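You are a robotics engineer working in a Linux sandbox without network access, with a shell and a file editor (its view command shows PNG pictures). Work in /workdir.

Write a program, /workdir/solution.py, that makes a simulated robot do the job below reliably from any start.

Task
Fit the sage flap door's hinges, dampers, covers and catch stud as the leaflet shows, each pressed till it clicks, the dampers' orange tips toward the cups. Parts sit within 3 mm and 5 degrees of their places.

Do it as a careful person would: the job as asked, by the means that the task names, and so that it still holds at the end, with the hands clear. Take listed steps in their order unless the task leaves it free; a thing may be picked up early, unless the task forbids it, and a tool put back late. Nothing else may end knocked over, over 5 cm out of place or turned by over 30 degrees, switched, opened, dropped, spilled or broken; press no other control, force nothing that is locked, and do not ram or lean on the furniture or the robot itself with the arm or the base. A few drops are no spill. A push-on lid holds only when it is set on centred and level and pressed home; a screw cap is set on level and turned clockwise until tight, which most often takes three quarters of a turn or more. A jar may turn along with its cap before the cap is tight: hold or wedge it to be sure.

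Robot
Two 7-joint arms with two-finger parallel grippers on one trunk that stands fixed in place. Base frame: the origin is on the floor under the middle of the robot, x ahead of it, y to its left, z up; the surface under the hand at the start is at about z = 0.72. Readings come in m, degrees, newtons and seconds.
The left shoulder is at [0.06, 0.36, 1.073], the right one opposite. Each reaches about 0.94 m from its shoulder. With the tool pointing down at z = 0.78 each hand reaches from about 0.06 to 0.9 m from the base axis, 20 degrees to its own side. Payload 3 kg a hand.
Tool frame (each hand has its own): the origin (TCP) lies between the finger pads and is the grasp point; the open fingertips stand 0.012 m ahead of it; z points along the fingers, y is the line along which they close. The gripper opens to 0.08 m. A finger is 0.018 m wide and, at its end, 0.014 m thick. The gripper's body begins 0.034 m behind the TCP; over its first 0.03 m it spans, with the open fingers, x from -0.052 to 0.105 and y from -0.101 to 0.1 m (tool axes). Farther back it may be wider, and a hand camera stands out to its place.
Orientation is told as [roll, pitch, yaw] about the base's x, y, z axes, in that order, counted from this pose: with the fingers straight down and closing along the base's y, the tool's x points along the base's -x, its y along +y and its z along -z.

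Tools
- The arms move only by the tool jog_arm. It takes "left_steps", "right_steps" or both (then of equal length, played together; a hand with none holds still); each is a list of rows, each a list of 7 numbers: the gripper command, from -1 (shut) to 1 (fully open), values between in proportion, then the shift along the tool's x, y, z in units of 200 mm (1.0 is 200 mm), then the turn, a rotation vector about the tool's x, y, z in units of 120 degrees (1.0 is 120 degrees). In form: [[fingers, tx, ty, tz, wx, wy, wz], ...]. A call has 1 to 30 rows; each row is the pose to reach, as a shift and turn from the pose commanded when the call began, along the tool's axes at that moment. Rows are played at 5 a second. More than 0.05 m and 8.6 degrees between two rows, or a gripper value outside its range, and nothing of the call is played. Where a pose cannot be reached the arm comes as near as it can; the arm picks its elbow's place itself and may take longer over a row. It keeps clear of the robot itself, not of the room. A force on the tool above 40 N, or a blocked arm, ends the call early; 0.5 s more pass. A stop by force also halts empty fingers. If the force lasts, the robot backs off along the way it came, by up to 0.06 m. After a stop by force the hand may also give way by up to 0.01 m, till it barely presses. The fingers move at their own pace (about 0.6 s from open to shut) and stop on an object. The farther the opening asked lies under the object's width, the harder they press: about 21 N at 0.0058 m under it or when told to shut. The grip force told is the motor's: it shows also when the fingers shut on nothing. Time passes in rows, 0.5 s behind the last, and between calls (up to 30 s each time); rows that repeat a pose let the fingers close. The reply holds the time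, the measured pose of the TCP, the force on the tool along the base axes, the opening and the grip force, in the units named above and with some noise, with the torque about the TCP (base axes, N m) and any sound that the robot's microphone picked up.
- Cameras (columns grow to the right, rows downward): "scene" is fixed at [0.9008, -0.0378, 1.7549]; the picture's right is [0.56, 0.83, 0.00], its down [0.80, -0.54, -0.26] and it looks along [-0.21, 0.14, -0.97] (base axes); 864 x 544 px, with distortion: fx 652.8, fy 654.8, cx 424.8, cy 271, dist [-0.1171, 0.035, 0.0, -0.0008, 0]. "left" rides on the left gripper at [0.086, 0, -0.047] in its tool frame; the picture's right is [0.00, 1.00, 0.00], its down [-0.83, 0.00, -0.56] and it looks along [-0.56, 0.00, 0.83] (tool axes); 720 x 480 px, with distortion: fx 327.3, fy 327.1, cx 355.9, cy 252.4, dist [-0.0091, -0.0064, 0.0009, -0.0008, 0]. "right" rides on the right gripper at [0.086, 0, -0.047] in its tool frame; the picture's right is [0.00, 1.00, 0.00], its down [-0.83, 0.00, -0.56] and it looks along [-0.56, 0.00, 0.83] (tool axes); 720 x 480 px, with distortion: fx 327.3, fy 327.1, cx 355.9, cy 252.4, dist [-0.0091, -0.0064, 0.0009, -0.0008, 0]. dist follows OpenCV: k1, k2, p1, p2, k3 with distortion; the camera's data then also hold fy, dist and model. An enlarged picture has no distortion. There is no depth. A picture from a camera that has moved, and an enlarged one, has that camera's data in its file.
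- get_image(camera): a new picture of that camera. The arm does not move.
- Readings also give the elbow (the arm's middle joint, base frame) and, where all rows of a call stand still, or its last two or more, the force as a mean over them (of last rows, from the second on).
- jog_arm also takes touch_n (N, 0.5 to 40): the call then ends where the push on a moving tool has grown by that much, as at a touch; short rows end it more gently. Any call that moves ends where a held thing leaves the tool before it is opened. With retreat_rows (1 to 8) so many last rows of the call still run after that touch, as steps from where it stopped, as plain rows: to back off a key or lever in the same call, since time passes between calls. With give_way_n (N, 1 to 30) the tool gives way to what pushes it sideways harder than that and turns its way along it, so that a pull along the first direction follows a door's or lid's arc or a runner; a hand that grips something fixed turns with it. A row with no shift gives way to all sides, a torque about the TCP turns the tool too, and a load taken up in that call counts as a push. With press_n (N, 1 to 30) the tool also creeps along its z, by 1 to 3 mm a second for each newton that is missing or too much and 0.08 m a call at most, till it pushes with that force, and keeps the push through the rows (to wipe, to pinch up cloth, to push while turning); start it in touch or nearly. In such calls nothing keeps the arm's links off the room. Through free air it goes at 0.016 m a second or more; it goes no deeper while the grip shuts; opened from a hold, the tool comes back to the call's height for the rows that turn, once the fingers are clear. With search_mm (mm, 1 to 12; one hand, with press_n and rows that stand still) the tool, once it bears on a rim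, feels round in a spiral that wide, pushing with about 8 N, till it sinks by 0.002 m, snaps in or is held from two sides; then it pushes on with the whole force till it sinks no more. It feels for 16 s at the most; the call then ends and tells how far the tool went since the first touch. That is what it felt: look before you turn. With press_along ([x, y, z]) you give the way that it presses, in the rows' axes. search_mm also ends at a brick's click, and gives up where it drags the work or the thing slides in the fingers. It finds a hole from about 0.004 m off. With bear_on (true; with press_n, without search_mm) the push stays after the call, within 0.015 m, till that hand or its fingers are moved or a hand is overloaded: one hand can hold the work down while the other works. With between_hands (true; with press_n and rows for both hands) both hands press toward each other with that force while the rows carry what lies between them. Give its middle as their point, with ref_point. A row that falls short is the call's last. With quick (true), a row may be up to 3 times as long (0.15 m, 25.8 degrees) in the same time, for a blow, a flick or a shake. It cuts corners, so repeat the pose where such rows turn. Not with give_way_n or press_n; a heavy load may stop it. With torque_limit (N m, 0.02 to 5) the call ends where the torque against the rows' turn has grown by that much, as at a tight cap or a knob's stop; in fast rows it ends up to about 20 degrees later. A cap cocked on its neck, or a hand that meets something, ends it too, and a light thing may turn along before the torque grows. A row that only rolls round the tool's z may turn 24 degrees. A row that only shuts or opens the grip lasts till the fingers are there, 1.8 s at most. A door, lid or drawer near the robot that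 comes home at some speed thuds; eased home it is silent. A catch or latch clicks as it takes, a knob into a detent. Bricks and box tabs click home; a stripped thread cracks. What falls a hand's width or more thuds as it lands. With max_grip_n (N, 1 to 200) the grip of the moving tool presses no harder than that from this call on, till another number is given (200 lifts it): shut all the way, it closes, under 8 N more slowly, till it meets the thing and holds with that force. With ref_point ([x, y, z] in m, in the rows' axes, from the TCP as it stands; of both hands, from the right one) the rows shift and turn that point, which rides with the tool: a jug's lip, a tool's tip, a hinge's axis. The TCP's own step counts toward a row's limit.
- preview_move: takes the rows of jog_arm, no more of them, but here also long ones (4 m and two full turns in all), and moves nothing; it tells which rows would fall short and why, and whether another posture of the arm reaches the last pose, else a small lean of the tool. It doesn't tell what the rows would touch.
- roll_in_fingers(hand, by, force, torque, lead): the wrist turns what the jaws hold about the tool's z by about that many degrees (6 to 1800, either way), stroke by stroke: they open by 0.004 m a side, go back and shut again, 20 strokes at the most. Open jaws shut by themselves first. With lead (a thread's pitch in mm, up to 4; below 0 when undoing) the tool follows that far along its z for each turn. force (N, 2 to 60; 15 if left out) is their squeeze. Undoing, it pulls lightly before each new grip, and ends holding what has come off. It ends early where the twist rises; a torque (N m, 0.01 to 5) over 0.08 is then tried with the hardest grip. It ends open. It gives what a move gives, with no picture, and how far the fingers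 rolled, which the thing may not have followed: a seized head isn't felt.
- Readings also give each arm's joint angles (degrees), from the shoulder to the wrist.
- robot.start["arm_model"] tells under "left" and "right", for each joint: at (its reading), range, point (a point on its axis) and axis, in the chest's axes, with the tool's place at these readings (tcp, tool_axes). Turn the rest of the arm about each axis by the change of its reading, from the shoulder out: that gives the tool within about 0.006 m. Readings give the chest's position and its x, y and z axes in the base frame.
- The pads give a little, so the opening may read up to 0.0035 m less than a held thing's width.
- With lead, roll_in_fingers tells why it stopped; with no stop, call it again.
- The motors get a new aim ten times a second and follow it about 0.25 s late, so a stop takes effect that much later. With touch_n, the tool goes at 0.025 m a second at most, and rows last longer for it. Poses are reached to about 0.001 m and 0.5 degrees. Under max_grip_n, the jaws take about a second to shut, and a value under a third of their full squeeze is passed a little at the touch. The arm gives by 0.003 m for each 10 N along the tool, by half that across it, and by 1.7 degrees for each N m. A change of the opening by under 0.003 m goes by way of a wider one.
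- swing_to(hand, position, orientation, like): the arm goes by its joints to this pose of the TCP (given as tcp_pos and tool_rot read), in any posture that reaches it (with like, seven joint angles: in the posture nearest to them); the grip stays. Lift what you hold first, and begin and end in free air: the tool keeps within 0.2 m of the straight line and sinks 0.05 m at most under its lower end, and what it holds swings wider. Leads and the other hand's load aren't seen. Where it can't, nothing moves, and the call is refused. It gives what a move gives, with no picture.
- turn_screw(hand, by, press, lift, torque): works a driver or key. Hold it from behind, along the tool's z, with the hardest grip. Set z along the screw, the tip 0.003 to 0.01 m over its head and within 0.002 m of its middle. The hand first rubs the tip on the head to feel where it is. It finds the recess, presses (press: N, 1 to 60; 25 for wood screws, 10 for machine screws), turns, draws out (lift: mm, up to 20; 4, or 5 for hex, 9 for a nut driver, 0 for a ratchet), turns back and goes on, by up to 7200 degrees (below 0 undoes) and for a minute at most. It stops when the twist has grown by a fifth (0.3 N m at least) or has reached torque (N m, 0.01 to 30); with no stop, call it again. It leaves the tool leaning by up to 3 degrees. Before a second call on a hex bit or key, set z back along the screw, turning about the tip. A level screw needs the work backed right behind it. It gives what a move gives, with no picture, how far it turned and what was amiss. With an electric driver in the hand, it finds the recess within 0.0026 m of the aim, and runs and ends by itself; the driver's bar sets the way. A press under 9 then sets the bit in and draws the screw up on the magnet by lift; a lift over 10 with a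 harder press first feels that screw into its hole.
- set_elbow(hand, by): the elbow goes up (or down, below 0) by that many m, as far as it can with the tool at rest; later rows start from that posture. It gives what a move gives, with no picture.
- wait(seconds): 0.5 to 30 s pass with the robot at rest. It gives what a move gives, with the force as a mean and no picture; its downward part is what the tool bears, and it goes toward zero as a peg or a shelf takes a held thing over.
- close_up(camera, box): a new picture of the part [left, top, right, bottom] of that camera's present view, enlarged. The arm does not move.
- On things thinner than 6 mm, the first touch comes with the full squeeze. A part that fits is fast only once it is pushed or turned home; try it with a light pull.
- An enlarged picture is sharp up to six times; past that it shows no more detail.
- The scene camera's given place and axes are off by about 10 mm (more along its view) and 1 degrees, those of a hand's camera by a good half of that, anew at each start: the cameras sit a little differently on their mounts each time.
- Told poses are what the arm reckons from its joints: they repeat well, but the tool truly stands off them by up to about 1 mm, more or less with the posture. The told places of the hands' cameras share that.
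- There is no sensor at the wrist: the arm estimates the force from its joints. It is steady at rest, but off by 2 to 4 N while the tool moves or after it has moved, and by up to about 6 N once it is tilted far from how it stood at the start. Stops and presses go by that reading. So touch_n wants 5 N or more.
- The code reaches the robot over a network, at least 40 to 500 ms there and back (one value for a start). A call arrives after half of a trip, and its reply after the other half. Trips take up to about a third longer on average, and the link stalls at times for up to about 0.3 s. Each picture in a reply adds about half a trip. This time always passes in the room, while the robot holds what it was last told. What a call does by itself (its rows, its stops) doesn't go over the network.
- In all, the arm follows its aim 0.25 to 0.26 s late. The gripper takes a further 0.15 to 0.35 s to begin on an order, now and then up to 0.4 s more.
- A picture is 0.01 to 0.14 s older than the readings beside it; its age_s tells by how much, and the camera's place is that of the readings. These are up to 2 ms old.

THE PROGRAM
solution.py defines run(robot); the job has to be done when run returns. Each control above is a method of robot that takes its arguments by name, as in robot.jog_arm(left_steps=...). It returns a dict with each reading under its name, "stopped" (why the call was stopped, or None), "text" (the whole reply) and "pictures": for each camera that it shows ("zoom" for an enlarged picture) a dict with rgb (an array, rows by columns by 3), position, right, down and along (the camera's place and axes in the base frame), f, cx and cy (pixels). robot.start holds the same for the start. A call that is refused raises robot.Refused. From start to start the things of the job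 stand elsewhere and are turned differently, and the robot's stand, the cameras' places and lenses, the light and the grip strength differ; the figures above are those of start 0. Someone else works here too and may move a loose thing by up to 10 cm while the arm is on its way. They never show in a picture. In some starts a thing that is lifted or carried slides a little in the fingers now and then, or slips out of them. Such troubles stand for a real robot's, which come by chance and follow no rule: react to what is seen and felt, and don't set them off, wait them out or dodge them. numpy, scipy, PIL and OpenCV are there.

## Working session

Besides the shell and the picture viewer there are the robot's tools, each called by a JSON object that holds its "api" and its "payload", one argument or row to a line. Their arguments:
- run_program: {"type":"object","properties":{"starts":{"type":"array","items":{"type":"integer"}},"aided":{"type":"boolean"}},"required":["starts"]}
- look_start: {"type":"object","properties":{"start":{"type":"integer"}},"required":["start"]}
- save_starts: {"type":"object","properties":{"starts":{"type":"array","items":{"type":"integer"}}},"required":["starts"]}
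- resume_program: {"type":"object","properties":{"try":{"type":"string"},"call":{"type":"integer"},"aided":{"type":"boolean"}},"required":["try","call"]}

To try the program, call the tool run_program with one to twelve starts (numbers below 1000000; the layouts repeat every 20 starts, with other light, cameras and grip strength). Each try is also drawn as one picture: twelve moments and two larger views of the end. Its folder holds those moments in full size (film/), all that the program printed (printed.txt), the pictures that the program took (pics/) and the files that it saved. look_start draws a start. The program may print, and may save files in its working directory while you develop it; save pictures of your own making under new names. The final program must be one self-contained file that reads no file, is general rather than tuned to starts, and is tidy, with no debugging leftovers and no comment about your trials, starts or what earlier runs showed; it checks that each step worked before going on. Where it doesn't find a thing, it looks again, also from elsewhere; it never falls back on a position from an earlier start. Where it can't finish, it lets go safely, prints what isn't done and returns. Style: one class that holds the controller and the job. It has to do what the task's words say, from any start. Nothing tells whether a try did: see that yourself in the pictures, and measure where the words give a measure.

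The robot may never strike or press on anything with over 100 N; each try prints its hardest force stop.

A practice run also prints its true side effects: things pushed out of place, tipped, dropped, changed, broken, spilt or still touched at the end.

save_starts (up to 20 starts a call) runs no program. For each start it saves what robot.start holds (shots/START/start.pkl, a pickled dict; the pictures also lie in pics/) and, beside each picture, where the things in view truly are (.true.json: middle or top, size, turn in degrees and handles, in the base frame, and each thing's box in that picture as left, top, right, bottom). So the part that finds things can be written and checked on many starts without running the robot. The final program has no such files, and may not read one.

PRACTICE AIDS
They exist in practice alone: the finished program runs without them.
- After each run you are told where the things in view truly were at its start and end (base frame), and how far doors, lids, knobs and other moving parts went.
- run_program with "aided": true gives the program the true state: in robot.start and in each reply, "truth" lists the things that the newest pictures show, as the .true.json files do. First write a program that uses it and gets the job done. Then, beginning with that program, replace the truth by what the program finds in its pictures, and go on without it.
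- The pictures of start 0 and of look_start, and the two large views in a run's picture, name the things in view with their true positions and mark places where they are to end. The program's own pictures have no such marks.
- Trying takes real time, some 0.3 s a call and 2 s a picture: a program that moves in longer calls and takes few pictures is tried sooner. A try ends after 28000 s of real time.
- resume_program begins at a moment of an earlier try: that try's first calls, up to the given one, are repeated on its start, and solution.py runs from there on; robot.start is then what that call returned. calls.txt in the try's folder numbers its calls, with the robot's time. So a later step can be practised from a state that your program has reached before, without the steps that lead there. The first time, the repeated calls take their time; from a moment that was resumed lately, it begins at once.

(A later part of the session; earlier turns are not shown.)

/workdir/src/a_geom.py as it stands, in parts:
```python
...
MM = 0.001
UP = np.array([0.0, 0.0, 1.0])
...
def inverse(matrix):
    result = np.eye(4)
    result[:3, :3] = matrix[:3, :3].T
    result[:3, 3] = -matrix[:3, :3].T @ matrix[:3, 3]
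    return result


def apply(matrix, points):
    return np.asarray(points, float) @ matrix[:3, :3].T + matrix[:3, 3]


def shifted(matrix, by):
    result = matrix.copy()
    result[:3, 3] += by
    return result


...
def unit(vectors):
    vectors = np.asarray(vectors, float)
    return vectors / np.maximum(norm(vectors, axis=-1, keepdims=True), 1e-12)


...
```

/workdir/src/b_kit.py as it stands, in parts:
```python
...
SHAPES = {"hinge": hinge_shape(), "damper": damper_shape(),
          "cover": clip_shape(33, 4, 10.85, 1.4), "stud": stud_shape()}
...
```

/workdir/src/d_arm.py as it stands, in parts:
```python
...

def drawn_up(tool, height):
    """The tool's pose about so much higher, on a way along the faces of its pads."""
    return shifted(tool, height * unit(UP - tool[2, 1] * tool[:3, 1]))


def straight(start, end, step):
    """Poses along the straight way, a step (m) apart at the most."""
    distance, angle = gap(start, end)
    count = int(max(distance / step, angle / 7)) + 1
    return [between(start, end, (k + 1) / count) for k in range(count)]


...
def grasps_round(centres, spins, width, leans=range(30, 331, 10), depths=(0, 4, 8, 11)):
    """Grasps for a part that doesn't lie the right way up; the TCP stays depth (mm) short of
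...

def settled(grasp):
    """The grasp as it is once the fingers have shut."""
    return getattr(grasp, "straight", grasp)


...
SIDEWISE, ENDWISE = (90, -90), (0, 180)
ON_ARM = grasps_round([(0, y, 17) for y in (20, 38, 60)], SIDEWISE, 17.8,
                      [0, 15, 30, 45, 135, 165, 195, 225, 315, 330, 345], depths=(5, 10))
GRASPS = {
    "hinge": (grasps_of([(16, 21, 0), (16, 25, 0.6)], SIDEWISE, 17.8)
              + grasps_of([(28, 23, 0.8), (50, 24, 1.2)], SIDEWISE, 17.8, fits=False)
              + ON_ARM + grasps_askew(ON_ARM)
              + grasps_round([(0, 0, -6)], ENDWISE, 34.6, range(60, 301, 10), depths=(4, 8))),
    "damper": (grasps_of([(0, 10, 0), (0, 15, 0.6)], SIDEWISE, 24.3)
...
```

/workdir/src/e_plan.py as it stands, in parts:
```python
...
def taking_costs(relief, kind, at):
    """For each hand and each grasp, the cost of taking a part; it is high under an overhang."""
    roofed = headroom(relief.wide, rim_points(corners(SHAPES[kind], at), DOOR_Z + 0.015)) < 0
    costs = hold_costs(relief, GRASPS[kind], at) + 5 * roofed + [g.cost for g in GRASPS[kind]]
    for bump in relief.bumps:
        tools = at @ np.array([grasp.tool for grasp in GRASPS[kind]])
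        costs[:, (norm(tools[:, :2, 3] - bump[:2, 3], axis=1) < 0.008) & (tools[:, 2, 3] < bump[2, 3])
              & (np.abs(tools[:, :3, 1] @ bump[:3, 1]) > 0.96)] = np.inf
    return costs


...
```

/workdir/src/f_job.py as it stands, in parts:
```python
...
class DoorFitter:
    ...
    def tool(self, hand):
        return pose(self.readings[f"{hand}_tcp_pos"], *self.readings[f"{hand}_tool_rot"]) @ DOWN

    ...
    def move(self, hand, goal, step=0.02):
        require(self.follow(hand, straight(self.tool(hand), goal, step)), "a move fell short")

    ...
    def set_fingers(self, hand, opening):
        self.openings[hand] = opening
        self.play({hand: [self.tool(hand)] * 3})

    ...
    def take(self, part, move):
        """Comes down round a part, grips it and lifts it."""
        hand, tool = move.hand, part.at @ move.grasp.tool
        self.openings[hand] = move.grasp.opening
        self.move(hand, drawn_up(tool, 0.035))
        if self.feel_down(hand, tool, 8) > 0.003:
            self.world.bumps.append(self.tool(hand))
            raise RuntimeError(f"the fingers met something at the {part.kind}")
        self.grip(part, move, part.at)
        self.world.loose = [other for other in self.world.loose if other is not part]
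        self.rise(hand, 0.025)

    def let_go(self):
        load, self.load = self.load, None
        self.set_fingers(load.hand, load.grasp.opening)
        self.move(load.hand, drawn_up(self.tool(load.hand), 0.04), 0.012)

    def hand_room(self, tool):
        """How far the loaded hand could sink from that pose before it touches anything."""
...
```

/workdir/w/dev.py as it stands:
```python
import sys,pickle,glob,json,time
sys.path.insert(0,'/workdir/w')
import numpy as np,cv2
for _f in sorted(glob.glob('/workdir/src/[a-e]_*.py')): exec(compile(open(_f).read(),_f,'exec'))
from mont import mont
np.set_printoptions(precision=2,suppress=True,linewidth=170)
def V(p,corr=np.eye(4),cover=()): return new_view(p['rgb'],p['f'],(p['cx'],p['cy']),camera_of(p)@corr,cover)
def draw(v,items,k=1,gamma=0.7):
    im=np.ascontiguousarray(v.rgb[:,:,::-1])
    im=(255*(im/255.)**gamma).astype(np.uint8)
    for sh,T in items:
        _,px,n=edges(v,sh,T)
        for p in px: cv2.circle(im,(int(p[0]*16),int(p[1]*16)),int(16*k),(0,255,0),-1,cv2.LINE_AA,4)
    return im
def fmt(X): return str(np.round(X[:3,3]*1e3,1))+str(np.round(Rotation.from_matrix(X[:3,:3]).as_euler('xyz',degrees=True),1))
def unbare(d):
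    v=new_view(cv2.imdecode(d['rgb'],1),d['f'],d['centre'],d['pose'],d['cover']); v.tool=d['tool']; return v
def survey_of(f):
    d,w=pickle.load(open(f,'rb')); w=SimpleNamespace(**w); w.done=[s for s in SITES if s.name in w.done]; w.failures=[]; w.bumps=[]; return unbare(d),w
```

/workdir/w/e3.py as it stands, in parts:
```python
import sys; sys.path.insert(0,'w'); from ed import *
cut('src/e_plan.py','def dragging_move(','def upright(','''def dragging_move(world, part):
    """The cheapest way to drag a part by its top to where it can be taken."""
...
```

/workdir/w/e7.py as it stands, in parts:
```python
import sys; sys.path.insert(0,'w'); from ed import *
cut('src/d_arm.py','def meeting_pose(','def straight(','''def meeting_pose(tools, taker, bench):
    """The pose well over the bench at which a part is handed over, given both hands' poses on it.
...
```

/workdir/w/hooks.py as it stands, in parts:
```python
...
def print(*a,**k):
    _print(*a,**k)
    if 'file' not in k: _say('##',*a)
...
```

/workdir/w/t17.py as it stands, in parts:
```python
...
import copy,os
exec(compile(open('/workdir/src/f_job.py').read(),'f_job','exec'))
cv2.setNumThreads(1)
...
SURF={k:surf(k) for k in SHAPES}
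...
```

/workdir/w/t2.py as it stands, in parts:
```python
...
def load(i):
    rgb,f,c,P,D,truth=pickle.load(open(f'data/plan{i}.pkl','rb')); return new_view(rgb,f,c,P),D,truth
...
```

```bash
cd /workdir/w; export OMP_NUM_THREADS=1 OPENBLAS_NUM_THREADS=1; cat > t22.py <<'E'
from t17 import *
def pen(kind,g):
    g=settled(g); P=apply(inverse(g.tool),SURF[kind])/MM; w=g.width/MM/2+1.2; x,y,z=np.abs(P[:,0]),np.abs(P[:,1]),P[:,2]
    fin=np.minimum.reduce([9-x,y-w,w+np.where(z>-10,14,27)-y,12-z,z+34]).max()
    body=np.minimum.reduce([50-x,101-y,-34-z]).max()
    return max(fin,body)
for k,G in GRASPS.items():
    bad=[(g,pen(k,g)) for g in G if not hasattr(g,'straight')]; bad=[(g,p) for g,p in bad if p>0.3]
    print(k,len(G),len(bad))
    for g,p in bad:
        if g.tool[0,1]>-0.5 : print('  ',np.round(g.tool[:3,3]*1e3,1),'z',np.round(g.tool[:3,2],2),'w %.0f pen %.1f'%(g.width*1e3,p))
E
python3 t22.py | head -60
```

```text
hinge 576 32
   [ 0.  16.5 13.5] z [-0.    0.71  0.71] w 18 pen 7.2
   [ 0.  12.9  9.9] z [-0.    0.71  0.71] w 18 pen 8.1
   [ 0.  18.7 12.2] z [-0.    0.26  0.97] w 18 pen 4.9
   [ 0.  17.4  7.3] z [-0.    0.26  0.97] w 18 pen 4.9
   [-0.  23.5 13.5] z [ 0.   -0.71  0.71] w 18 pen 6.9
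   [-0.  27.1  9.9] z [ 0.   -0.71  0.71] w 18 pen 1.9
   [-0.  23.5 20.5] z [ 0.   -0.71 -0.71] w 18 pen 7.1
   [-0.  27.1 24.1] z [ 0.   -0.71 -0.71] w 18 pen 2.1
   [ 0.  34.5 13.5] z [-0.    0.71  0.71] w 18 pen 19.2
   [ 0.  30.9  9.9] z [-0.    0.71  0.71] w 18 pen 14.2
   [ 0.  36.7 12.2] z [-0.    0.26  0.97] w 18 pen 2.5
   [ 0.  56.5 20.5] z [-0.    0.71 -0.71] w 18 pen 5.9
   [ 0.  52.9 24.1] z [-0.    0.71 -0.71] w 18 pen 0.9
   [ 0.  56.5 13.5] z [-0.    0.71  0.71] w 18 pen 25.6
   [ 0.  52.9  9.9] z [-0.    0.71  0.71] w 18 pen 23.1
   [ 0.  58.7 12.2] z [-0.    0.26  0.97] w 18 pen 3.1
damper 1084 0
cover 1386 0
stud 436 0
```

```bash
cd /workdir; export OMP_NUM_THREADS=1 OPENBLAS_NUM_THREADS=1; python3 - <<'E'
import sys; sys.path.insert(0,'w'); from ed import *
sub('src/d_arm.py','''ON_ARM = grasps_round([(0, y, 17) for y in (20, 38, 60)], SIDEWISE, 17.8,
                      [0, 15, 30, 45, 135, 165, 195, 225, 315, 330, 345], depths=(5, 10))
''','''ON_ARM = [grasp for grasp in grasps_round(
    [(0, y, 17) for y in (20, 38, 60)], SIDEWISE, 17.8,
    [0, 15, 30, 45, 135, 165, 195, 225, 315, 330, 345], depths=(5, 10))
    if not fouls(grasp, SHAPES["hinge"])]
''','''def settled(grasp):''','''def fouls(grasp, shape):
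    """Whether the hand would run into the part that it is to grasp."""
    inner = grasp.width / 2 + MM
    x, y, z = np.abs(apply(inverse(grasp.tool), shape.samples[:, :3]) - 0.012 * UP).T
    below = apply(inverse(grasp.tool), shape.samples[:, :3])[:, 2] < 0.012
    return (below & (((x < 0.009) & (y > inner)) | ((x < 0.052) & (z > 0.046)))).any()


def settled(grasp):''')
sub('src/d_arm.py','''    inner = grasp.width / 2 + MM
    x, y, z = np.abs(apply(inverse(grasp.tool), shape.samples[:, :3]) - 0.012 * UP).T
    below = apply(inverse(grasp.tool), shape.samples[:, :3])[:, 2] < 0.012
    return (below & (((x < 0.009) & (y > inner)) | ((x < 0.052) & (z > 0.046)))).any()
''','''    x, y, z = apply(inverse(grasp.tool), shape.samples[:, :3]).T
    fingers = (np.abs(x) < 0.009) & (np.abs(y) > grasp.width / 2 + MM) & (z < 0.012)
    return (fingers | (np.abs(x) < 0.052) & (z < -0.034)).any()
''')
sub('src/e_plan.py','''        costs[:, (norm(tools[:, :2, 3] - bump[:2, 3], axis=1) < 0.008) & (tools[:, 2, 3] < bump[2, 3])
              & (np.abs(tools[:, :3, 1] @ bump[:3, 1]) > 0.96)] = np.inf
''','''        off, alike = (tools - bump)[:, :3, 3], np.abs(tools[:, :3, 1] @ bump[:3, 1]) > 0.96
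        costs[:, alike & (norm(np.cross(off, way_up(bump)), axis=1) < 0.008) & (off[:, 2] < 0)] = np.inf
''')
sub('src/e_plan.py','''        off, alike = (tools - bump)[:, :3, 3], np.abs(tools[:, :3, 1] @ bump[:3, 1]) > 0.96
        costs[:, alike & (norm(np.cross(off, way_up(bump)), axis=1) < 0.008) & (off[:, 2] < 0)] = np.inf
''','''        off, alike = (tools - bump)[:, :3, 3], np.abs(tools[:, :3, 1] @ bump[:3, 1]) > 0.96
        beyond = (norm(np.cross(off, way_up(bump)), axis=1) < 0.008) & (off[:, 2] < 0)
        costs[:, alike & beyond] = np.inf
''')
cut('src/d_arm.py','def drawn_up(','def straight(','''def way_up(tool):
    """The steepest direction that runs along the faces of the pads."""
    return unit(UP - tool[2, 1] * tool[:3, 1])


''')
sub('src/f_job.py','drawn_up(tool, 0.035)','shifted(tool, 0.035 * way_up(tool))','''        self.set_fingers(load.hand, load.grasp.opening)
        self.move(load.hand, drawn_up(self.tool(load.hand), 0.04), 0.012)
''','''        self.set_fingers(load.hand, load.grasp.opening)
        tool = self.tool(load.hand)
        self.move(load.hand, shifted(tool, 0.04 * way_up(tool)), 0.012)
''')
E
awk 'length>100{print FILENAME": "FNR}' src/*.py; cd w; python3 t22.py; (timeout 1700 python3 t17.py r 300 520 > mc2.txt 2>&1 &); grep -n " 56[0-9]\.\| 57[0-9]\.\| 58[0-9]\." ../runs/036_start200/calls.txt | head -4;  grep -n " 55[0-9]\.\| 56[0-9]\." ../runs/039_start231/calls.txt | head -5; grep -n " 65[0-9]\." ../runs/039_start225/calls.txt | head
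```

```text
hinge 480 0
damper 1084 0
cover 1386 0
stud 436 0
237:237 560.8 s jog_arm
238:238 562.6 s jog_arm
239:239 564.3 s jog_arm
240:240 567.4 s jog_arm
269:269 550.2 s jog_arm
270:270 552.5 s jog_arm
271:271 554.1 s jog_arm
272:272 555.5 s jog_arm
273:273 556.5 s jog_arm
288:288 650.8 s jog_arm
289:289 653.1 s jog_arm
290:290 654.1 s jog_arm
291:291 656.0 s jog_arm
292:292 657.9 s jog_arm
293:293 658.2 s close_up
```

```bash
cd /workdir && tail -n 30 w/mc2.txt; wc -l w/mc2.txt; ps aux | grep t17 | head; wc -l src/*.py; cat build.sh
```

```text
0 w/mc2.txt
agent    12709  0.0  0.0   7696  3220 ?        S    09:25   0:00 timeout 1700 python3 t17.py r 300 520
agent    12740  0.0  0.0   4320  2684 ?        S    09:25   0:00 grep t17
   530 src/a_geom.py
   131 src/b_kit.py
   348 src/c_find.py
   208 src/d_arm.py
   377 src/e_plan.py
   641 src/f_job.py
  2235 total
#!/bin/bash
cd /workdir; if [ "$1" = final ]; then cat src/[a-f]_*.py > solution.py; else cat src/[a-f]_*.py w/hooks.py $2 > solution.py; fi; python3 -m py_compile solution.py
```

```bash
cd /workdir && cat src/f_job.py
```

```text
# ---------------------------------------------------------------- the controller and the job

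CAMERAS = ("scene", *HANDS)
BACK = pose(-0.06 * UP)


def require(condition, trouble):
    if not condition:
        raise RuntimeError(trouble)


class DoorFitter:
    """Drives the robot through the job. A step that goes wrong raises RuntimeError; the work then
    goes on from a new survey of the bench."""

    def __init__(self, robot):
        self.robot, self.readings = robot, robot.start
        self.troubles = (RuntimeError, ValueError, IndexError, cv2.error, robot.Refused)
        self.lenses, self.arms = robot.start["pictures"], robot.start["arm_model"]
        self.mounts = {name: inverse(self.carrier(name)) @ camera_of(self.lenses[name])
                       for name in CAMERAS}
        self.corrections = {name: np.eye(4) for name in CAMERAS}
        self.openings = {hand: 0.08 for hand in HANDS}
        self.clicks = 0  # the parts heard to snap in, less those heard to pop out
        self.load, self.aim = None, ("left", self.tool("left"))
        self.world = SimpleNamespace(door=None, rack=None, leaflet=None, bench=None, clutter=[],
                                     loose=[], earlier=[], done=[], slide=None, refuted=[],
                                     failures=[], bumps=[])

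    # ------------------------------------------------------------ moving

    def tool(self, hand):
        return pose(self.readings[f"{hand}_tcp_pos"], *self.readings[f"{hand}_tool_rot"]) @ DOWN

    def width(self, hand):
        return self.readings[f"{hand}_width"]

    def push(self, hand):
        """The upward force on a hand."""
        return self.readings.get(f"{hand}_mean force", self.readings[f"{hand}_contact_force"])[2]

    def heed(self, reply):
        """Counts the clicks that a reply tells of, and hands it on."""
        for line in reply["text"].splitlines():
            if line.startswith("heard"):
                self.clicks += line.count("snap") - line.count("pop")
        return reply

    def play(self, ways, **options):
        """One call that leads the hands through their poses; tells whether it ran to its end."""
        steps = {}
        for hand, way in ways.items():
            changes = [untwist(inverse(self.tool(hand)) @ tool) for tool in way]
            steps[f"{hand}_steps"] = [[float(value) for value in (
                self.openings[hand] / 0.04 - 1, *change[:3] / 0.2, *np.degrees(change[3:]) / 120)]
                for change in changes]
        self.readings = self.heed(self.robot.jog_arm(**steps, **options))
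        if self.load and self.width(self.load.hand) < self.load.grasp.width - 0.005:
            kind, self.load = self.load.part.kind, None
            raise RuntimeError(f"the {kind} slipped out of the fingers")
        return not self.readings["stopped"]

    def follow(self, hand, way):
        """Leads a hand along a way through free air; tells whether the arm could keep to it."""
        for leg in np.array_split(way + way[-1:], len(way) // 16 + 1):
            require(self.play({hand: leg}), f"a move was stopped: {self.readings['stopped']}")
            if not near(self.tool(hand), leg[-1], 0.008, 1.5):
                self.play({hand: straight(self.tool(hand), leg[-1], 0.02)[:16]})
            if not near(self.tool(hand), leg[-1], 0.008, 1.5):
                return False
        return True

    def move(self, hand, goal, step=0.02):
        require(self.follow(hand, straight(self.tool(hand), goal, step)), "a move fell short")

    def unwind(self, hand, joints):
        """Leads an arm by its joints, high in the air, into a posture, clear of its limits."""
        start, chest = self.readings[f"{hand}_joint angles"], pose(self.readings["chest position"])
        count = int(np.abs(np.subtract(joints, start)).max() / 30) + 2
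        level = max(0.95, self.tool(hand)[2, 3])
        for angles in np.linspace(start, joints, count)[1:]:
            goal = raised(chest @ tool_at(self.arms[hand], angles), level)
            self.readings = self.heed(self.robot.swing_to(
                hand=hand, position=goal[:3, 3].tolist(),
                orientation=angles_of(goal @ DOWN).tolist(), like=angles.tolist()))

    def rise(self, hand, by):
        self.move(hand, shifted(self.tool(hand), by * UP), 0.012)

    def feel_down(self, hand, goal, force):
        """Comes down till it touches; gives the height that is left."""
        self.play({hand: straight(self.tool(hand), goal, 0.004)[:30]}, touch_n=force)
        return self.tool(hand)[2, 3] - goal[2, 3]

    def set_fingers(self, hand, opening):
        self.openings[hand] = opening
        self.play({hand: [self.tool(hand)] * 3})

    def route(self, hand, goal):
        """The ways up, across and down that lead to the goal over all that is known."""
        start, points = self.tool(hand), hand_points(self.width(hand))
        level = min(0.95, max(start[2, 3], goal[2, 3]))
        if self.world.bench is not None:
            if self.load and self.load.hand == hand:
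                points = np.vstack([points, corners(self.load.shape, self.load.held)])
            heights = present_relief(self.world).wide
            level = max([level] + [tool[2, 3] + 0.012 - headroom(heights, apply(tool, points))
                                   for tool in swing(hand, start, goal, 0.008)])
        ends = [raised(start, level), raised(goal, level)]
        up = [straight(start, ends[0], 0.02)] if level > start[2, 3] + 0.003 else []
        down = [straight(ends[1], goal, 0.02)] if level > goal[2, 3] + MM else []
        return up + [swing(hand, *ends, 0.04)] + down

    def travel(self, hand, goal):
        """Goes to the goal; an arm that meets a limit sets out anew from an easy posture."""
        def arrives():
            return all(self.follow(hand, way) for way in self.route(hand, goal))

        self.aim = hand, goal
        if not arrives():
            self.follow(hand, straight(self.tool(hand), raised(self.tool(hand), 0.95), 0.02))
            self.unwind(hand, READY_JOINTS)
            require(arrives(), f"the {hand} arm can't get there")

    def park(self, *hands):
        """Takes hands aside, out of each other's way and out of the scene camera's view."""
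        for hand in hands:
            aside = tool_pose((0.25, 0.72 * SIDE[hand], 1.05), 45 * SIDE[hand])
            if not near(self.tool(hand), aside, 0.03, 5):
                self.travel(hand, aside)
                with contextlib.suppress(self.robot.Refused):
                    self.unwind(hand, PARKED_JOINTS)

    def hover(self, hand, tool, height):
        """Brings one empty hand over a tool pose, with its fingers out of its camera's way."""
        self.park(OTHER[hand])
        self.openings[hand] = 0.06
        with contextlib.suppress(self.robot.Refused):
            self.readings = self.heed(self.robot.set_elbow(hand=hand, by=0.2))
        self.travel(hand, shifted(tool, height * UP))

    def stand_back(self, camera):
        """Gives a camera a free view of the bench from high above."""
        if camera in HANDS:
            self.hover(camera, tool_pose((0.5, 0.15 * SIDE[camera], 1.2), 180, 25), 0)
        else:
            self.park(*HANDS)

    # ------------------------------------------------------------ looking

    def carrier(self, camera):
        return self.tool(camera) if camera in HANDS else np.eye(4)

    def view_of(self, camera, picture):
        cover = [(finger_shape(self.width(camera)), self.tool(camera))] if camera in HANDS else []
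        at = self.carrier(camera) @ self.mounts[camera] @ self.corrections[camera]
        return new_view(picture["rgb"], picture["f"], (picture["cx"], picture["cy"]), at, cover)

    def zoom(self, camera, box):
        reply = self.heed(self.robot.close_up(camera=camera, box=[int(value) for value in box]))
        return self.view_of(camera, reply["pictures"]["zoom"])

    def look(self, camera, points=None, margin=0.0):
        """An enlarged view of these points and a margin (m) round them, else the whole view."""
        whole = self.view_of(camera, self.lenses[camera])
        part = whole if points is None else crop(whole, points, margin)
        corner = np.rint(whole.centre - part.centre)
        return self.zoom(camera, [*corner, *(corner + part.size)])

    def plans(self, camera):
        """A coarse and a fine plan view of the bench round the door, joined from enlarged views."""
        self.stand_back(camera)
        height, width = self.lenses[camera]["rgb"].shape[:2]
        tile = [width / 3, (0.72 if camera in HANDS else 1) * height / 3]
        views = [self.zoom(camera, np.multiply([i, k, i + 1, k + 1], tile * 2))
                 for i in range(3) for k in range(3)]
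        middle = np.r_[self.world.door[:2, 3], BENCH_Z]
        return [plan_view(views, middle, 0.56, grain) for grain in (1.4 * MM, 0.7 * MM)]

    def calibrate_hand(self, hand, door):
        """Finds how a hand's camera sits, from views of the door; gives the door's pose."""
        out = (door[:3, 3] - SHOULDERS[hand])[:2]
        spot = [*(SHOULDERS[hand][:2] + unit(out) * min(norm(out), 0.68)), DOOR_Z]
        bearing, views, seen = np.degrees(np.arctan2(out[1], out[0])), [], []
        for turn, lean in ((85, 0), (0, -12), (-90, 10), (-175, 12)):
            self.hover(hand, tool_pose(spot, bearing + SIDE[hand] * turn, lean), 0.15)
            view = self.look(hand)
            mark, at = find_door_near(view, door)
            if mark > 0.5:
                views.append(view)
                seen.append(at)
        require(len(views) >= 3, f"the {hand} hand's camera doesn't find the door")
        self.corrections[hand], door = calibrated(views, seen, door, DOOR)
        require(sum(agreement(view, DOOR, door, MM) > 0.35 for view in views) >= 3,
                f"the {hand} hand's views of the door don't agree")
        return door

    def calibrate(self):
        """Finds the door and, with its help, how each camera sits."""
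        self.corrections = {name: np.eye(4) for name in CAMERAS}
        for camera in CAMERAS:
            self.stand_back(camera)
            view = self.look(camera)
            door = find_door(view, [])
            if door is not None:
                break
        require(door is not None, "the door isn't found")
        door = laid_flat(view, door)
        left = self.calibrate_hand("left", door)
        self.stand_back("scene")
        view = self.look("scene", corners(DOOR, left), 0.07)
        seen = find_door(view, [])
        right = self.calibrate_hand("right", door)
        require(near(left, right, 0.008, 2), "the door has moved")
        self.world.door = between(left, right, 0.5)
        if seen is not None:
            self.corrections["scene"] = (inverse(view.pose) @ self.world.door @ inverse(seen)
                                         @ view.pose)

    def survey(self):
        """Finds the door and all that lies round it. What one look doesn't show is sought more
        thoroughly, and then with the other cameras; at last the best of the doubted will do."""
        world, door, doubted = self.world, None, []
        world.earlier, world.loose, world.clutter, world.slide = world.loose, [], [], None
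        for number, camera in enumerate(("scene", *CAMERAS)):
            coarse, fine = self.plans(camera)
            if door is None:
                door = find_door(fine, world.done)
                if door is None:
                    continue
                world.door = laid_flat(fine, door)
            tint = door_tint(fine, world.door)
            find_fixtures(coarse, colours(coarse, tint), world)
            for part in sightings(fine, colours(fine, tint), world, thorough=number > 0):
                unmoved = [other for other in world.earlier
                           if not other.approached and apart(part, other) < 0.005]
                found = unmoved[0] if unmoved else self.study(part)
                if not self.admit(found, 0.5):
                    world.refuted.append(part)
                    doubted.append(found)
            if len(world.loose) == len(open_sites(world)):
                break
        require(door is not None, "the door isn't found")
        for part in sorted(doubted, key=lambda part: -part.mark + 0.04 * sum(
                norm((tool - part.at)[:2, 3]) < 0.03 for _, tool in world.failures)):
            self.admit(part, 0.38)

    def study(self, part):
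        """Looks from two sides at what seems to be a part; gives it as it is seen, with a mark."""
        found = SimpleNamespace(kind=part.kind, at=part.at, mark=0, approached=False,
                                set_aside=False)
        move, views = viewing_move(self.world, part), []
        if move.cost < np.inf:
            for tool in move.tools:
                self.hover(move.hand, tool, 0)
                views.append(self.look(move.hand, corners(SHAPES[part.kind], part.at), 0.035))
            found.mark, found.at = find_closely(views, self.world, part)
        return found

    def admit(self, part, least):
        """Adds a part to the world if its mark is good enough and it isn't there yet."""
        world = self.world
        if (part.mark < least or not lacks(world, part.kind)
                or any(apart(part, other) < 0.01 for other in world.loose)):
            return False
        world.loose.append(part)
        world.clutter = [rim for rim in world.clutter
                         if depth_in(rim, middle_of(part.kind, part.at)) < -0.01]
        return True

    def find_again(self, part):
        """Finds a part that has just been tipped or pushed."""
        self.world.loose = [other for other in self.world.loose if other is not part]
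        if not self.admit(self.study(part), 0.5):
            self.survey()

    def sight_door(self, view, spot):
        """Measures the door round a spot, given in its frame, in a close view."""
        mark, at = locate(view, merged(door_with(inverse(spot), self.world.done)),
                          [self.world.door @ spot], disc(0.009, 1.5 * MM),
                          firmness((3, 3, 0.7), (0.4, 0.4, 0.7)))
        require(mark > 0.35, "the door isn't where it was")
        self.world.door = at @ inverse(spot)

    def sight_part(self, hand, part):
        """Measures a loose part under a hand."""
        world, shape = self.world, SHAPES[part.kind]
        view = self.look(hand, corners(shape, part.at), 0.02)
        view.cover += fixtures(world) + door_with(world.door, world.done)
        mark, at = locate(view, shape, [turned(part.at, turn) for turn in (0, -6, 6)],
                          disc(0.012, 1.5 * MM), firmness((3, 3, 1.5), (2, 2, 4)))
        require(mark > min(0.42, 0.8 * part.mark), f"the {part.kind} isn't where it was seen")
        part.at = unspun(part.kind, at)

    def sight_load(self, more=np.zeros((0, 3))):
        """Measures how the held part sits in the fingers, in a view that shows more points too."""
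< truncated lines 299-328 >
    # ------------------------------------------------------------ handling parts

    def approach(self, part, plan):
        """Brings a hand over a part and measures it. Gives the move that plan makes of the costs
        of taking it, or None if the closer look rules that out."""
        move, part.approached = plan(taking_now(self.world, part)), True
        require(move.cost < np.inf, f"there is no way to move the {part.kind}")
        for _ in range(4):
            hand = move.hand
            self.hover(hand, part.at @ move.grasp.tool, 0.05)
            self.sight_part(hand, part)
            taking = taking_now(self.world, part)
            taking[move.index] -= 0.6
            move = plan(taking)
            if move.cost == np.inf:
                return None
            over = shifted(part.at @ move.grasp.tool, 0.05 * UP)
            if move.hand == hand and near(self.tool(hand), over, 0.025, 25):
                return move
        raise RuntimeError(f"no grasp of the {part.kind} holds up")

    def grip(self, part, move, at):
        """Shuts the fingers on a part that is at that pose."""
        self.set_fingers(move.hand, 0)
        require(-0.0035 < self.width(move.hand) - move.grasp.width < 0.002,
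                f"the {part.kind} isn't gripped")
        grasp, self.world.bumps = settled(move.grasp), []
        held = inverse(self.tool(move.hand) @ inverse(move.grasp.tool) @ grasp.tool) @ at
        self.load = SimpleNamespace(hand=move.hand, part=part, shape=SHAPES[part.kind],
                                    grasp=grasp, held=held)

    def take(self, part, move):
        """Comes down round a part, grips it and lifts it."""
        hand, tool = move.hand, part.at @ move.grasp.tool
        self.openings[hand] = move.grasp.opening
        self.move(hand, shifted(tool, 0.035 * way_up(tool)))
        if self.feel_down(hand, tool, 8) > 0.003:
            self.world.bumps.append(self.tool(hand))
            raise RuntimeError(f"the fingers met something at the {part.kind}")
        self.grip(part, move, part.at)
        self.world.loose = [other for other in self.world.loose if other is not part]
        self.rise(hand, 0.025)

    def let_go(self):
        load, self.load = self.load, None
        self.set_fingers(load.hand, load.grasp.opening)
        tool = self.tool(load.hand)
        self.move(load.hand, shifted(tool, 0.04 * way_up(tool)), 0.012)

    def hand_room(self, tool):
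        """How far the loaded hand could sink from that pose before it touches anything."""
        return headroom(present_relief(self.world).narrow,
                        apply(tool, hand_points(self.load.grasp.width + 0.006)))

    def put_down(self, at):
        """Sets the held part down at that pose."""
        load = self.load
        self.travel(load.hand, shifted(at @ load.grasp.tool, 0.03 * UP))
        with contextlib.suppress(RuntimeError):
            self.sight_load()
        tool = at @ inverse(load.held)
        tool = shifted(tool, max(0, -self.hand_room(tool)) * UP)
        self.move(load.hand, shifted(tool, 0.015 * UP))
        self.feel_down(load.hand, shifted(tool, -0.002 * UP), 6)
        load.part.at, load.part.set_aside = at, True
        self.world.loose.append(load.part)
        self.let_go()

    def hand_over(self):
        """Passes a part that is held from below to the other hand, which takes it from above.
        Gives that hand's move to a free spot."""
        load = self.load
        move = spare_move(self.world, load.part, taking_over(load.part.kind, load.hand, load.grasp),
                          [upright(load.part.kind)])
        require(move.cost < np.inf, f"there is no free spot for the {load.part.kind}")
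        at = meeting_pose(move.hand, self.world.bench) @ inverse(move.grasp.tool)
        self.travel(load.hand, at @ inverse(load.held))
        with contextlib.suppress(RuntimeError):
            self.sight_load()
        at = self.tool(load.hand) @ load.held
        self.openings[move.hand] = move.grasp.opening
        self.travel(move.hand, at @ move.grasp.tool @ BACK)
        self.move(move.hand, at @ move.grasp.tool, 0.008)
        self.grip(load.part, move, at)
        load.part.at = move.target
        self.back_off(load.hand)
        self.park(load.hand)
        return move

    def back_off(self, hand):
        """Opens a hand a little and draws it back along its fingers."""
        self.set_fingers(hand, min(0.08, self.width(hand) + 0.01))
        self.move(hand, self.tool(hand) @ BACK, 0.012)

    def set_aside(self, part):
        """Moves a part to a free spot on the door, and rights it as far as one move can."""
        def plan(taking):
            lift = lifting_move(self.world, part, taking)
            if lift.cost < np.inf:
                return lift
            return spare_move(self.world, part, taking, next_rests(part))

        move = self.approach(part, plan)
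        if move:
            self.take(part, move)
            if from_below(move.grasp):
                move = self.hand_over()
            self.put_down(move.target)
            if tilt_of(move.target) > 25:
                self.find_again(part)

    def drag(self, part, move):
        """Drags a part that the fingers can't get round to where there is room for them."""
        part.approached = True
        self.hover(move.hand, part.at @ move.hold.tool, 0.05)
        self.sight_part(move.hand, part)
        self.openings[move.hand] = move.hold.opening
        for height in (0.015, 0.003):
            self.move(move.hand, shifted(part.at @ move.hold.tool, height * UP), 0.006)
        tool, step = self.tool(move.hand), max(0.002, norm(move.shift) / 24)
        way = [tool] * 5 + straight(tool, shifted(tool, move.shift), step)
        self.play({move.hand: way}, press_n=4, press_along=(-tool[2, :3]).tolist())
        self.rise(move.hand, 0.03)
        part.at = shifted(part.at, move.shift / 2)
        self.find_again(part)

    def line_up(self, seat):
        """Brings the held part right over its seat (door's frame); gives the tool's pose for when
        it is home."""
        world, load = self.world, self.load
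        home = world.door @ seat @ inverse(load.held)
        for height in (0.035, 0.022, 0.022, 0.022):
            self.travel(load.hand, shifted(home, height * UP))
            self.sight_door(self.sight_load(apply(world.door @ seat, disc(0.032, 0.008))), seat)
            expected, home = home, world.door @ seat @ inverse(load.held)
            require(self.hand_room(home) > -1.5 * MM,
                    f"the {load.part.kind} has shifted too far in the fingers")
            if height < 0.03 and near(expected, home, 2 * MM, 4):
                break
        self.move(load.hand, shifted(home, 0.016 * UP))
        return home

    def press_home(self, hand, home):
        """Presses down till it clicks; tells whether it did, or at least got down to that pose.
        A held part that is caught on a rim feels round for its way in."""
        clicks, rest = self.clicks, self.push(hand)
        self.feel_down(hand, shifted(home, -0.002 * UP), 7)
        for force in (10, 15):
            if self.clicks <= clicks:
                tool = self.tool(hand)
                caught = self.load and force > 10 and tool[2, 3] > home[2, 3] + 0.005
                self.play({hand: [tool] * 6}, press_n=force, press_along=(-tool[2, :3]).tolist(),
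                          **(dict(search_mm=3) if caught else {}))
        ease = np.clip((self.push(hand) - rest - 2) * 0.5 * MM, 0, 0.012)
        self.play({hand: [shifted(self.tool(hand), ease * UP)]})
        return self.clicks > clicks or self.tool(hand)[2, 3] < home[2, 3] + 0.002

    def press_on(self, hand, site):
        """Presses with the shut fingers on the part that sits at a site right under them."""
        world, tool = self.world, self.tool(hand)
        heights = relief_of(world, door_with(world.door, world.done + [site])).narrow
        self.set_fingers(hand, 0.002)
        self.press_home(hand, shifted(tool, -headroom(heights, apply(tool, hand_points(0))) * UP))
        self.openings[hand] = 0.03
        self.move(hand, tool, 0.008)

    def fit_part(self, part, site):
        """Takes a part and presses it into its site."""
        world = self.world
        move = self.approach(part, lambda taking: fitting_move(
            present_relief(world, part), part.kind, taking, part.at, world.door @ site.seat))
        if not move:
            return
        self.take(part, move)
        seat, clicks = inverse(world.door) @ move.target, self.clicks
        for _ in range(3):
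            if self.press_home(move.hand, self.line_up(seat)):
                break
            self.rise(move.hand, 0.025)
        else:
            raise RuntimeError(f"{site.name} doesn't go in")
        self.let_go()
        if self.clicks <= clicks:
            self.press_on(move.hand, site)
        require(self.clicks > clicks, f"{site.name} doesn't click")
        world.done.append(site)
        require(self.confirm(move.hand, site), f"{site.name} isn't in its place")

    def slide_door(self):
        """Slides the door with both hands, as planned."""
        world, slide = self.world, self.world.slide
        self.park(*HANDS)
        for hand, hold in slide.holds.items():
            self.openings[hand] = 0.06
            self.travel(hand, shifted(world.door @ hold.tool, 0.06 * UP))
            spot = pose([*hold.tool[:2, 3], 0])
            self.sight_door(self.look(hand, apply(world.door @ spot, disc(0.06, 0.02))), spot)
            tool = world.door @ hold.tool
            self.openings[hand] = hold.opening
            self.move(hand, shifted(tool, 0.025 * UP))
            require(self.feel_down(hand, tool, 8) < 0.003, "the fingers met something at the door")
            self.set_fingers(hand, hold.closed)
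        way = door_way(world.door, slide.goal)[1:31] @ inverse(world.door)
        self.play({hand: way @ self.tool(hand) for hand in HANDS})
        for hand, hold in slide.holds.items():
            self.set_fingers(hand, hold.opening)
        for hand in HANDS:
            self.rise(hand, 0.05)
        world.door = slide.goal
        self.survey()

    def inspect(self):
        """Seeks what was heard to come loose: presses the fitted parts again, the latest first,
        and opens the sites of those that are out of place."""
        world = self.world
        for site in world.done[::-1]:
            if self.clicks < len(world.done):
                tools, costs = site_reach(world.door, site)
                hand, grasp = np.unravel_index(costs.argmin(), costs.shape)
                self.hover(HANDS[hand], tools[grasp], 0.045)
                if self.confirm(HANDS[hand], site):
                    self.press_on(HANDS[hand], site)
        self.clicks = len(world.done)
        self.survey()

    # ------------------------------------------------------------ the job

    def advance(self):
        """Does the next thing that the job needs."""
        world = self.world
        if not world.slide and site_strain(world.door, open_sites(world)) == np.inf:
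            world.slide = door_move(world)
            require(world.slide, "the door can't be brought within reach")
        movable = [part for part in world.loose if taking_now(world, part).min() < np.inf]
        for part in movable:
            if not part.set_aside and in_the_way(world, part):
                return self.set_aside(part)
        if world.slide:
            return self.slide_door()
        kind = open_sites(world)[0].kind
        options = [(fitting_move(present_relief(world, part), kind, taking_now(world, part),
                                 part.at, world.door @ site.seat).cost, part, site)
                   for part in world.loose if part.kind == kind for site in open_sites(world, kind)]
        require(options, f"no {kind} is found")
        cost, part, site = min(options, key=lambda option: option[0])
        if cost < np.inf:
            return self.fit_part(part, site)
        for other in sorted(movable, key=lambda other: other is not part):
            if taking_now(world, part, other).min() < np.inf:
                require(not other.set_aside, f"the {kind} can't be brought to its place")
                return self.set_aside(other)
        move = dragging_move(world, part)
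        if move.cost < np.inf:
            return self.drag(part, move)
        world.slide = None if on_door(world, part) else door_move(world, part)
        if not world.slide:
            world.bumps = []
            raise RuntimeError(f"the {kind} can't be taken")
        return None

    def recover(self):
        """Gets the empty hands clear and puts back what is held."""
        self.world.failures.append(self.aim)
        for hand in HANDS:
            with contextlib.suppress(*self.troubles):
                if self.tool(hand)[2, 3] < 1.03 and not (self.load and self.load.hand == hand):
                    self.back_off(hand)
        for attempt in range(3):
            with contextlib.suppress(*self.troubles):
                if self.load:
                    hand, at = self.load.hand, self.load.part.at
                    self.park(*[OTHER[hand], hand][:1 + attempt])
                    self.put_down(at if attempt < 2 else self.near_spot())

    def near_spot(self):
        """A pose for the held part on the door, as near to its arm as there is room."""
        world, load = self.world, self.load
        lying = resting(load.shape, *angles_of(DOWN @ load.held)[:2], 0)
        spots = [world.door @ spot for _, spot in spare_spots(world, load.part, lying, ())]
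        return min(spots, key=lambda spot: strain(load.hand, spot @ inverse(load.held)))

    def work(self):
        """Does the job step by step, and tells at the end what isn't done."""
        surveyed, setbacks = False, []
        for _ in range(70):
            try:
                require(not self.load, "the held part isn't put down yet")
                if self.world.door is None:
                    self.calibrate()
                elif not surveyed:
                    self.survey()
                    surveyed = True
                elif self.clicks < len(self.world.done):
                    self.inspect()
                elif open_sites(self.world):
                    self.advance()
                else:
                    break
            except self.troubles as trouble:
                print(f"Setback: {trouble}.")
                self.recover()
                surveyed = False
                setbacks.append((len(self.world.done), str(trouble)))
                if setbacks.count(setbacks[-1]) > 6:
                    break
        with contextlib.suppress(*self.troubles):
            self.park(*HANDS)
        left = ", ".join(site.name for site in open_sites(self.world))
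        print(f"Not done: {left}." if left else "All parts are fitted.")


def run(robot):
    DoorFitter(robot).work()
```

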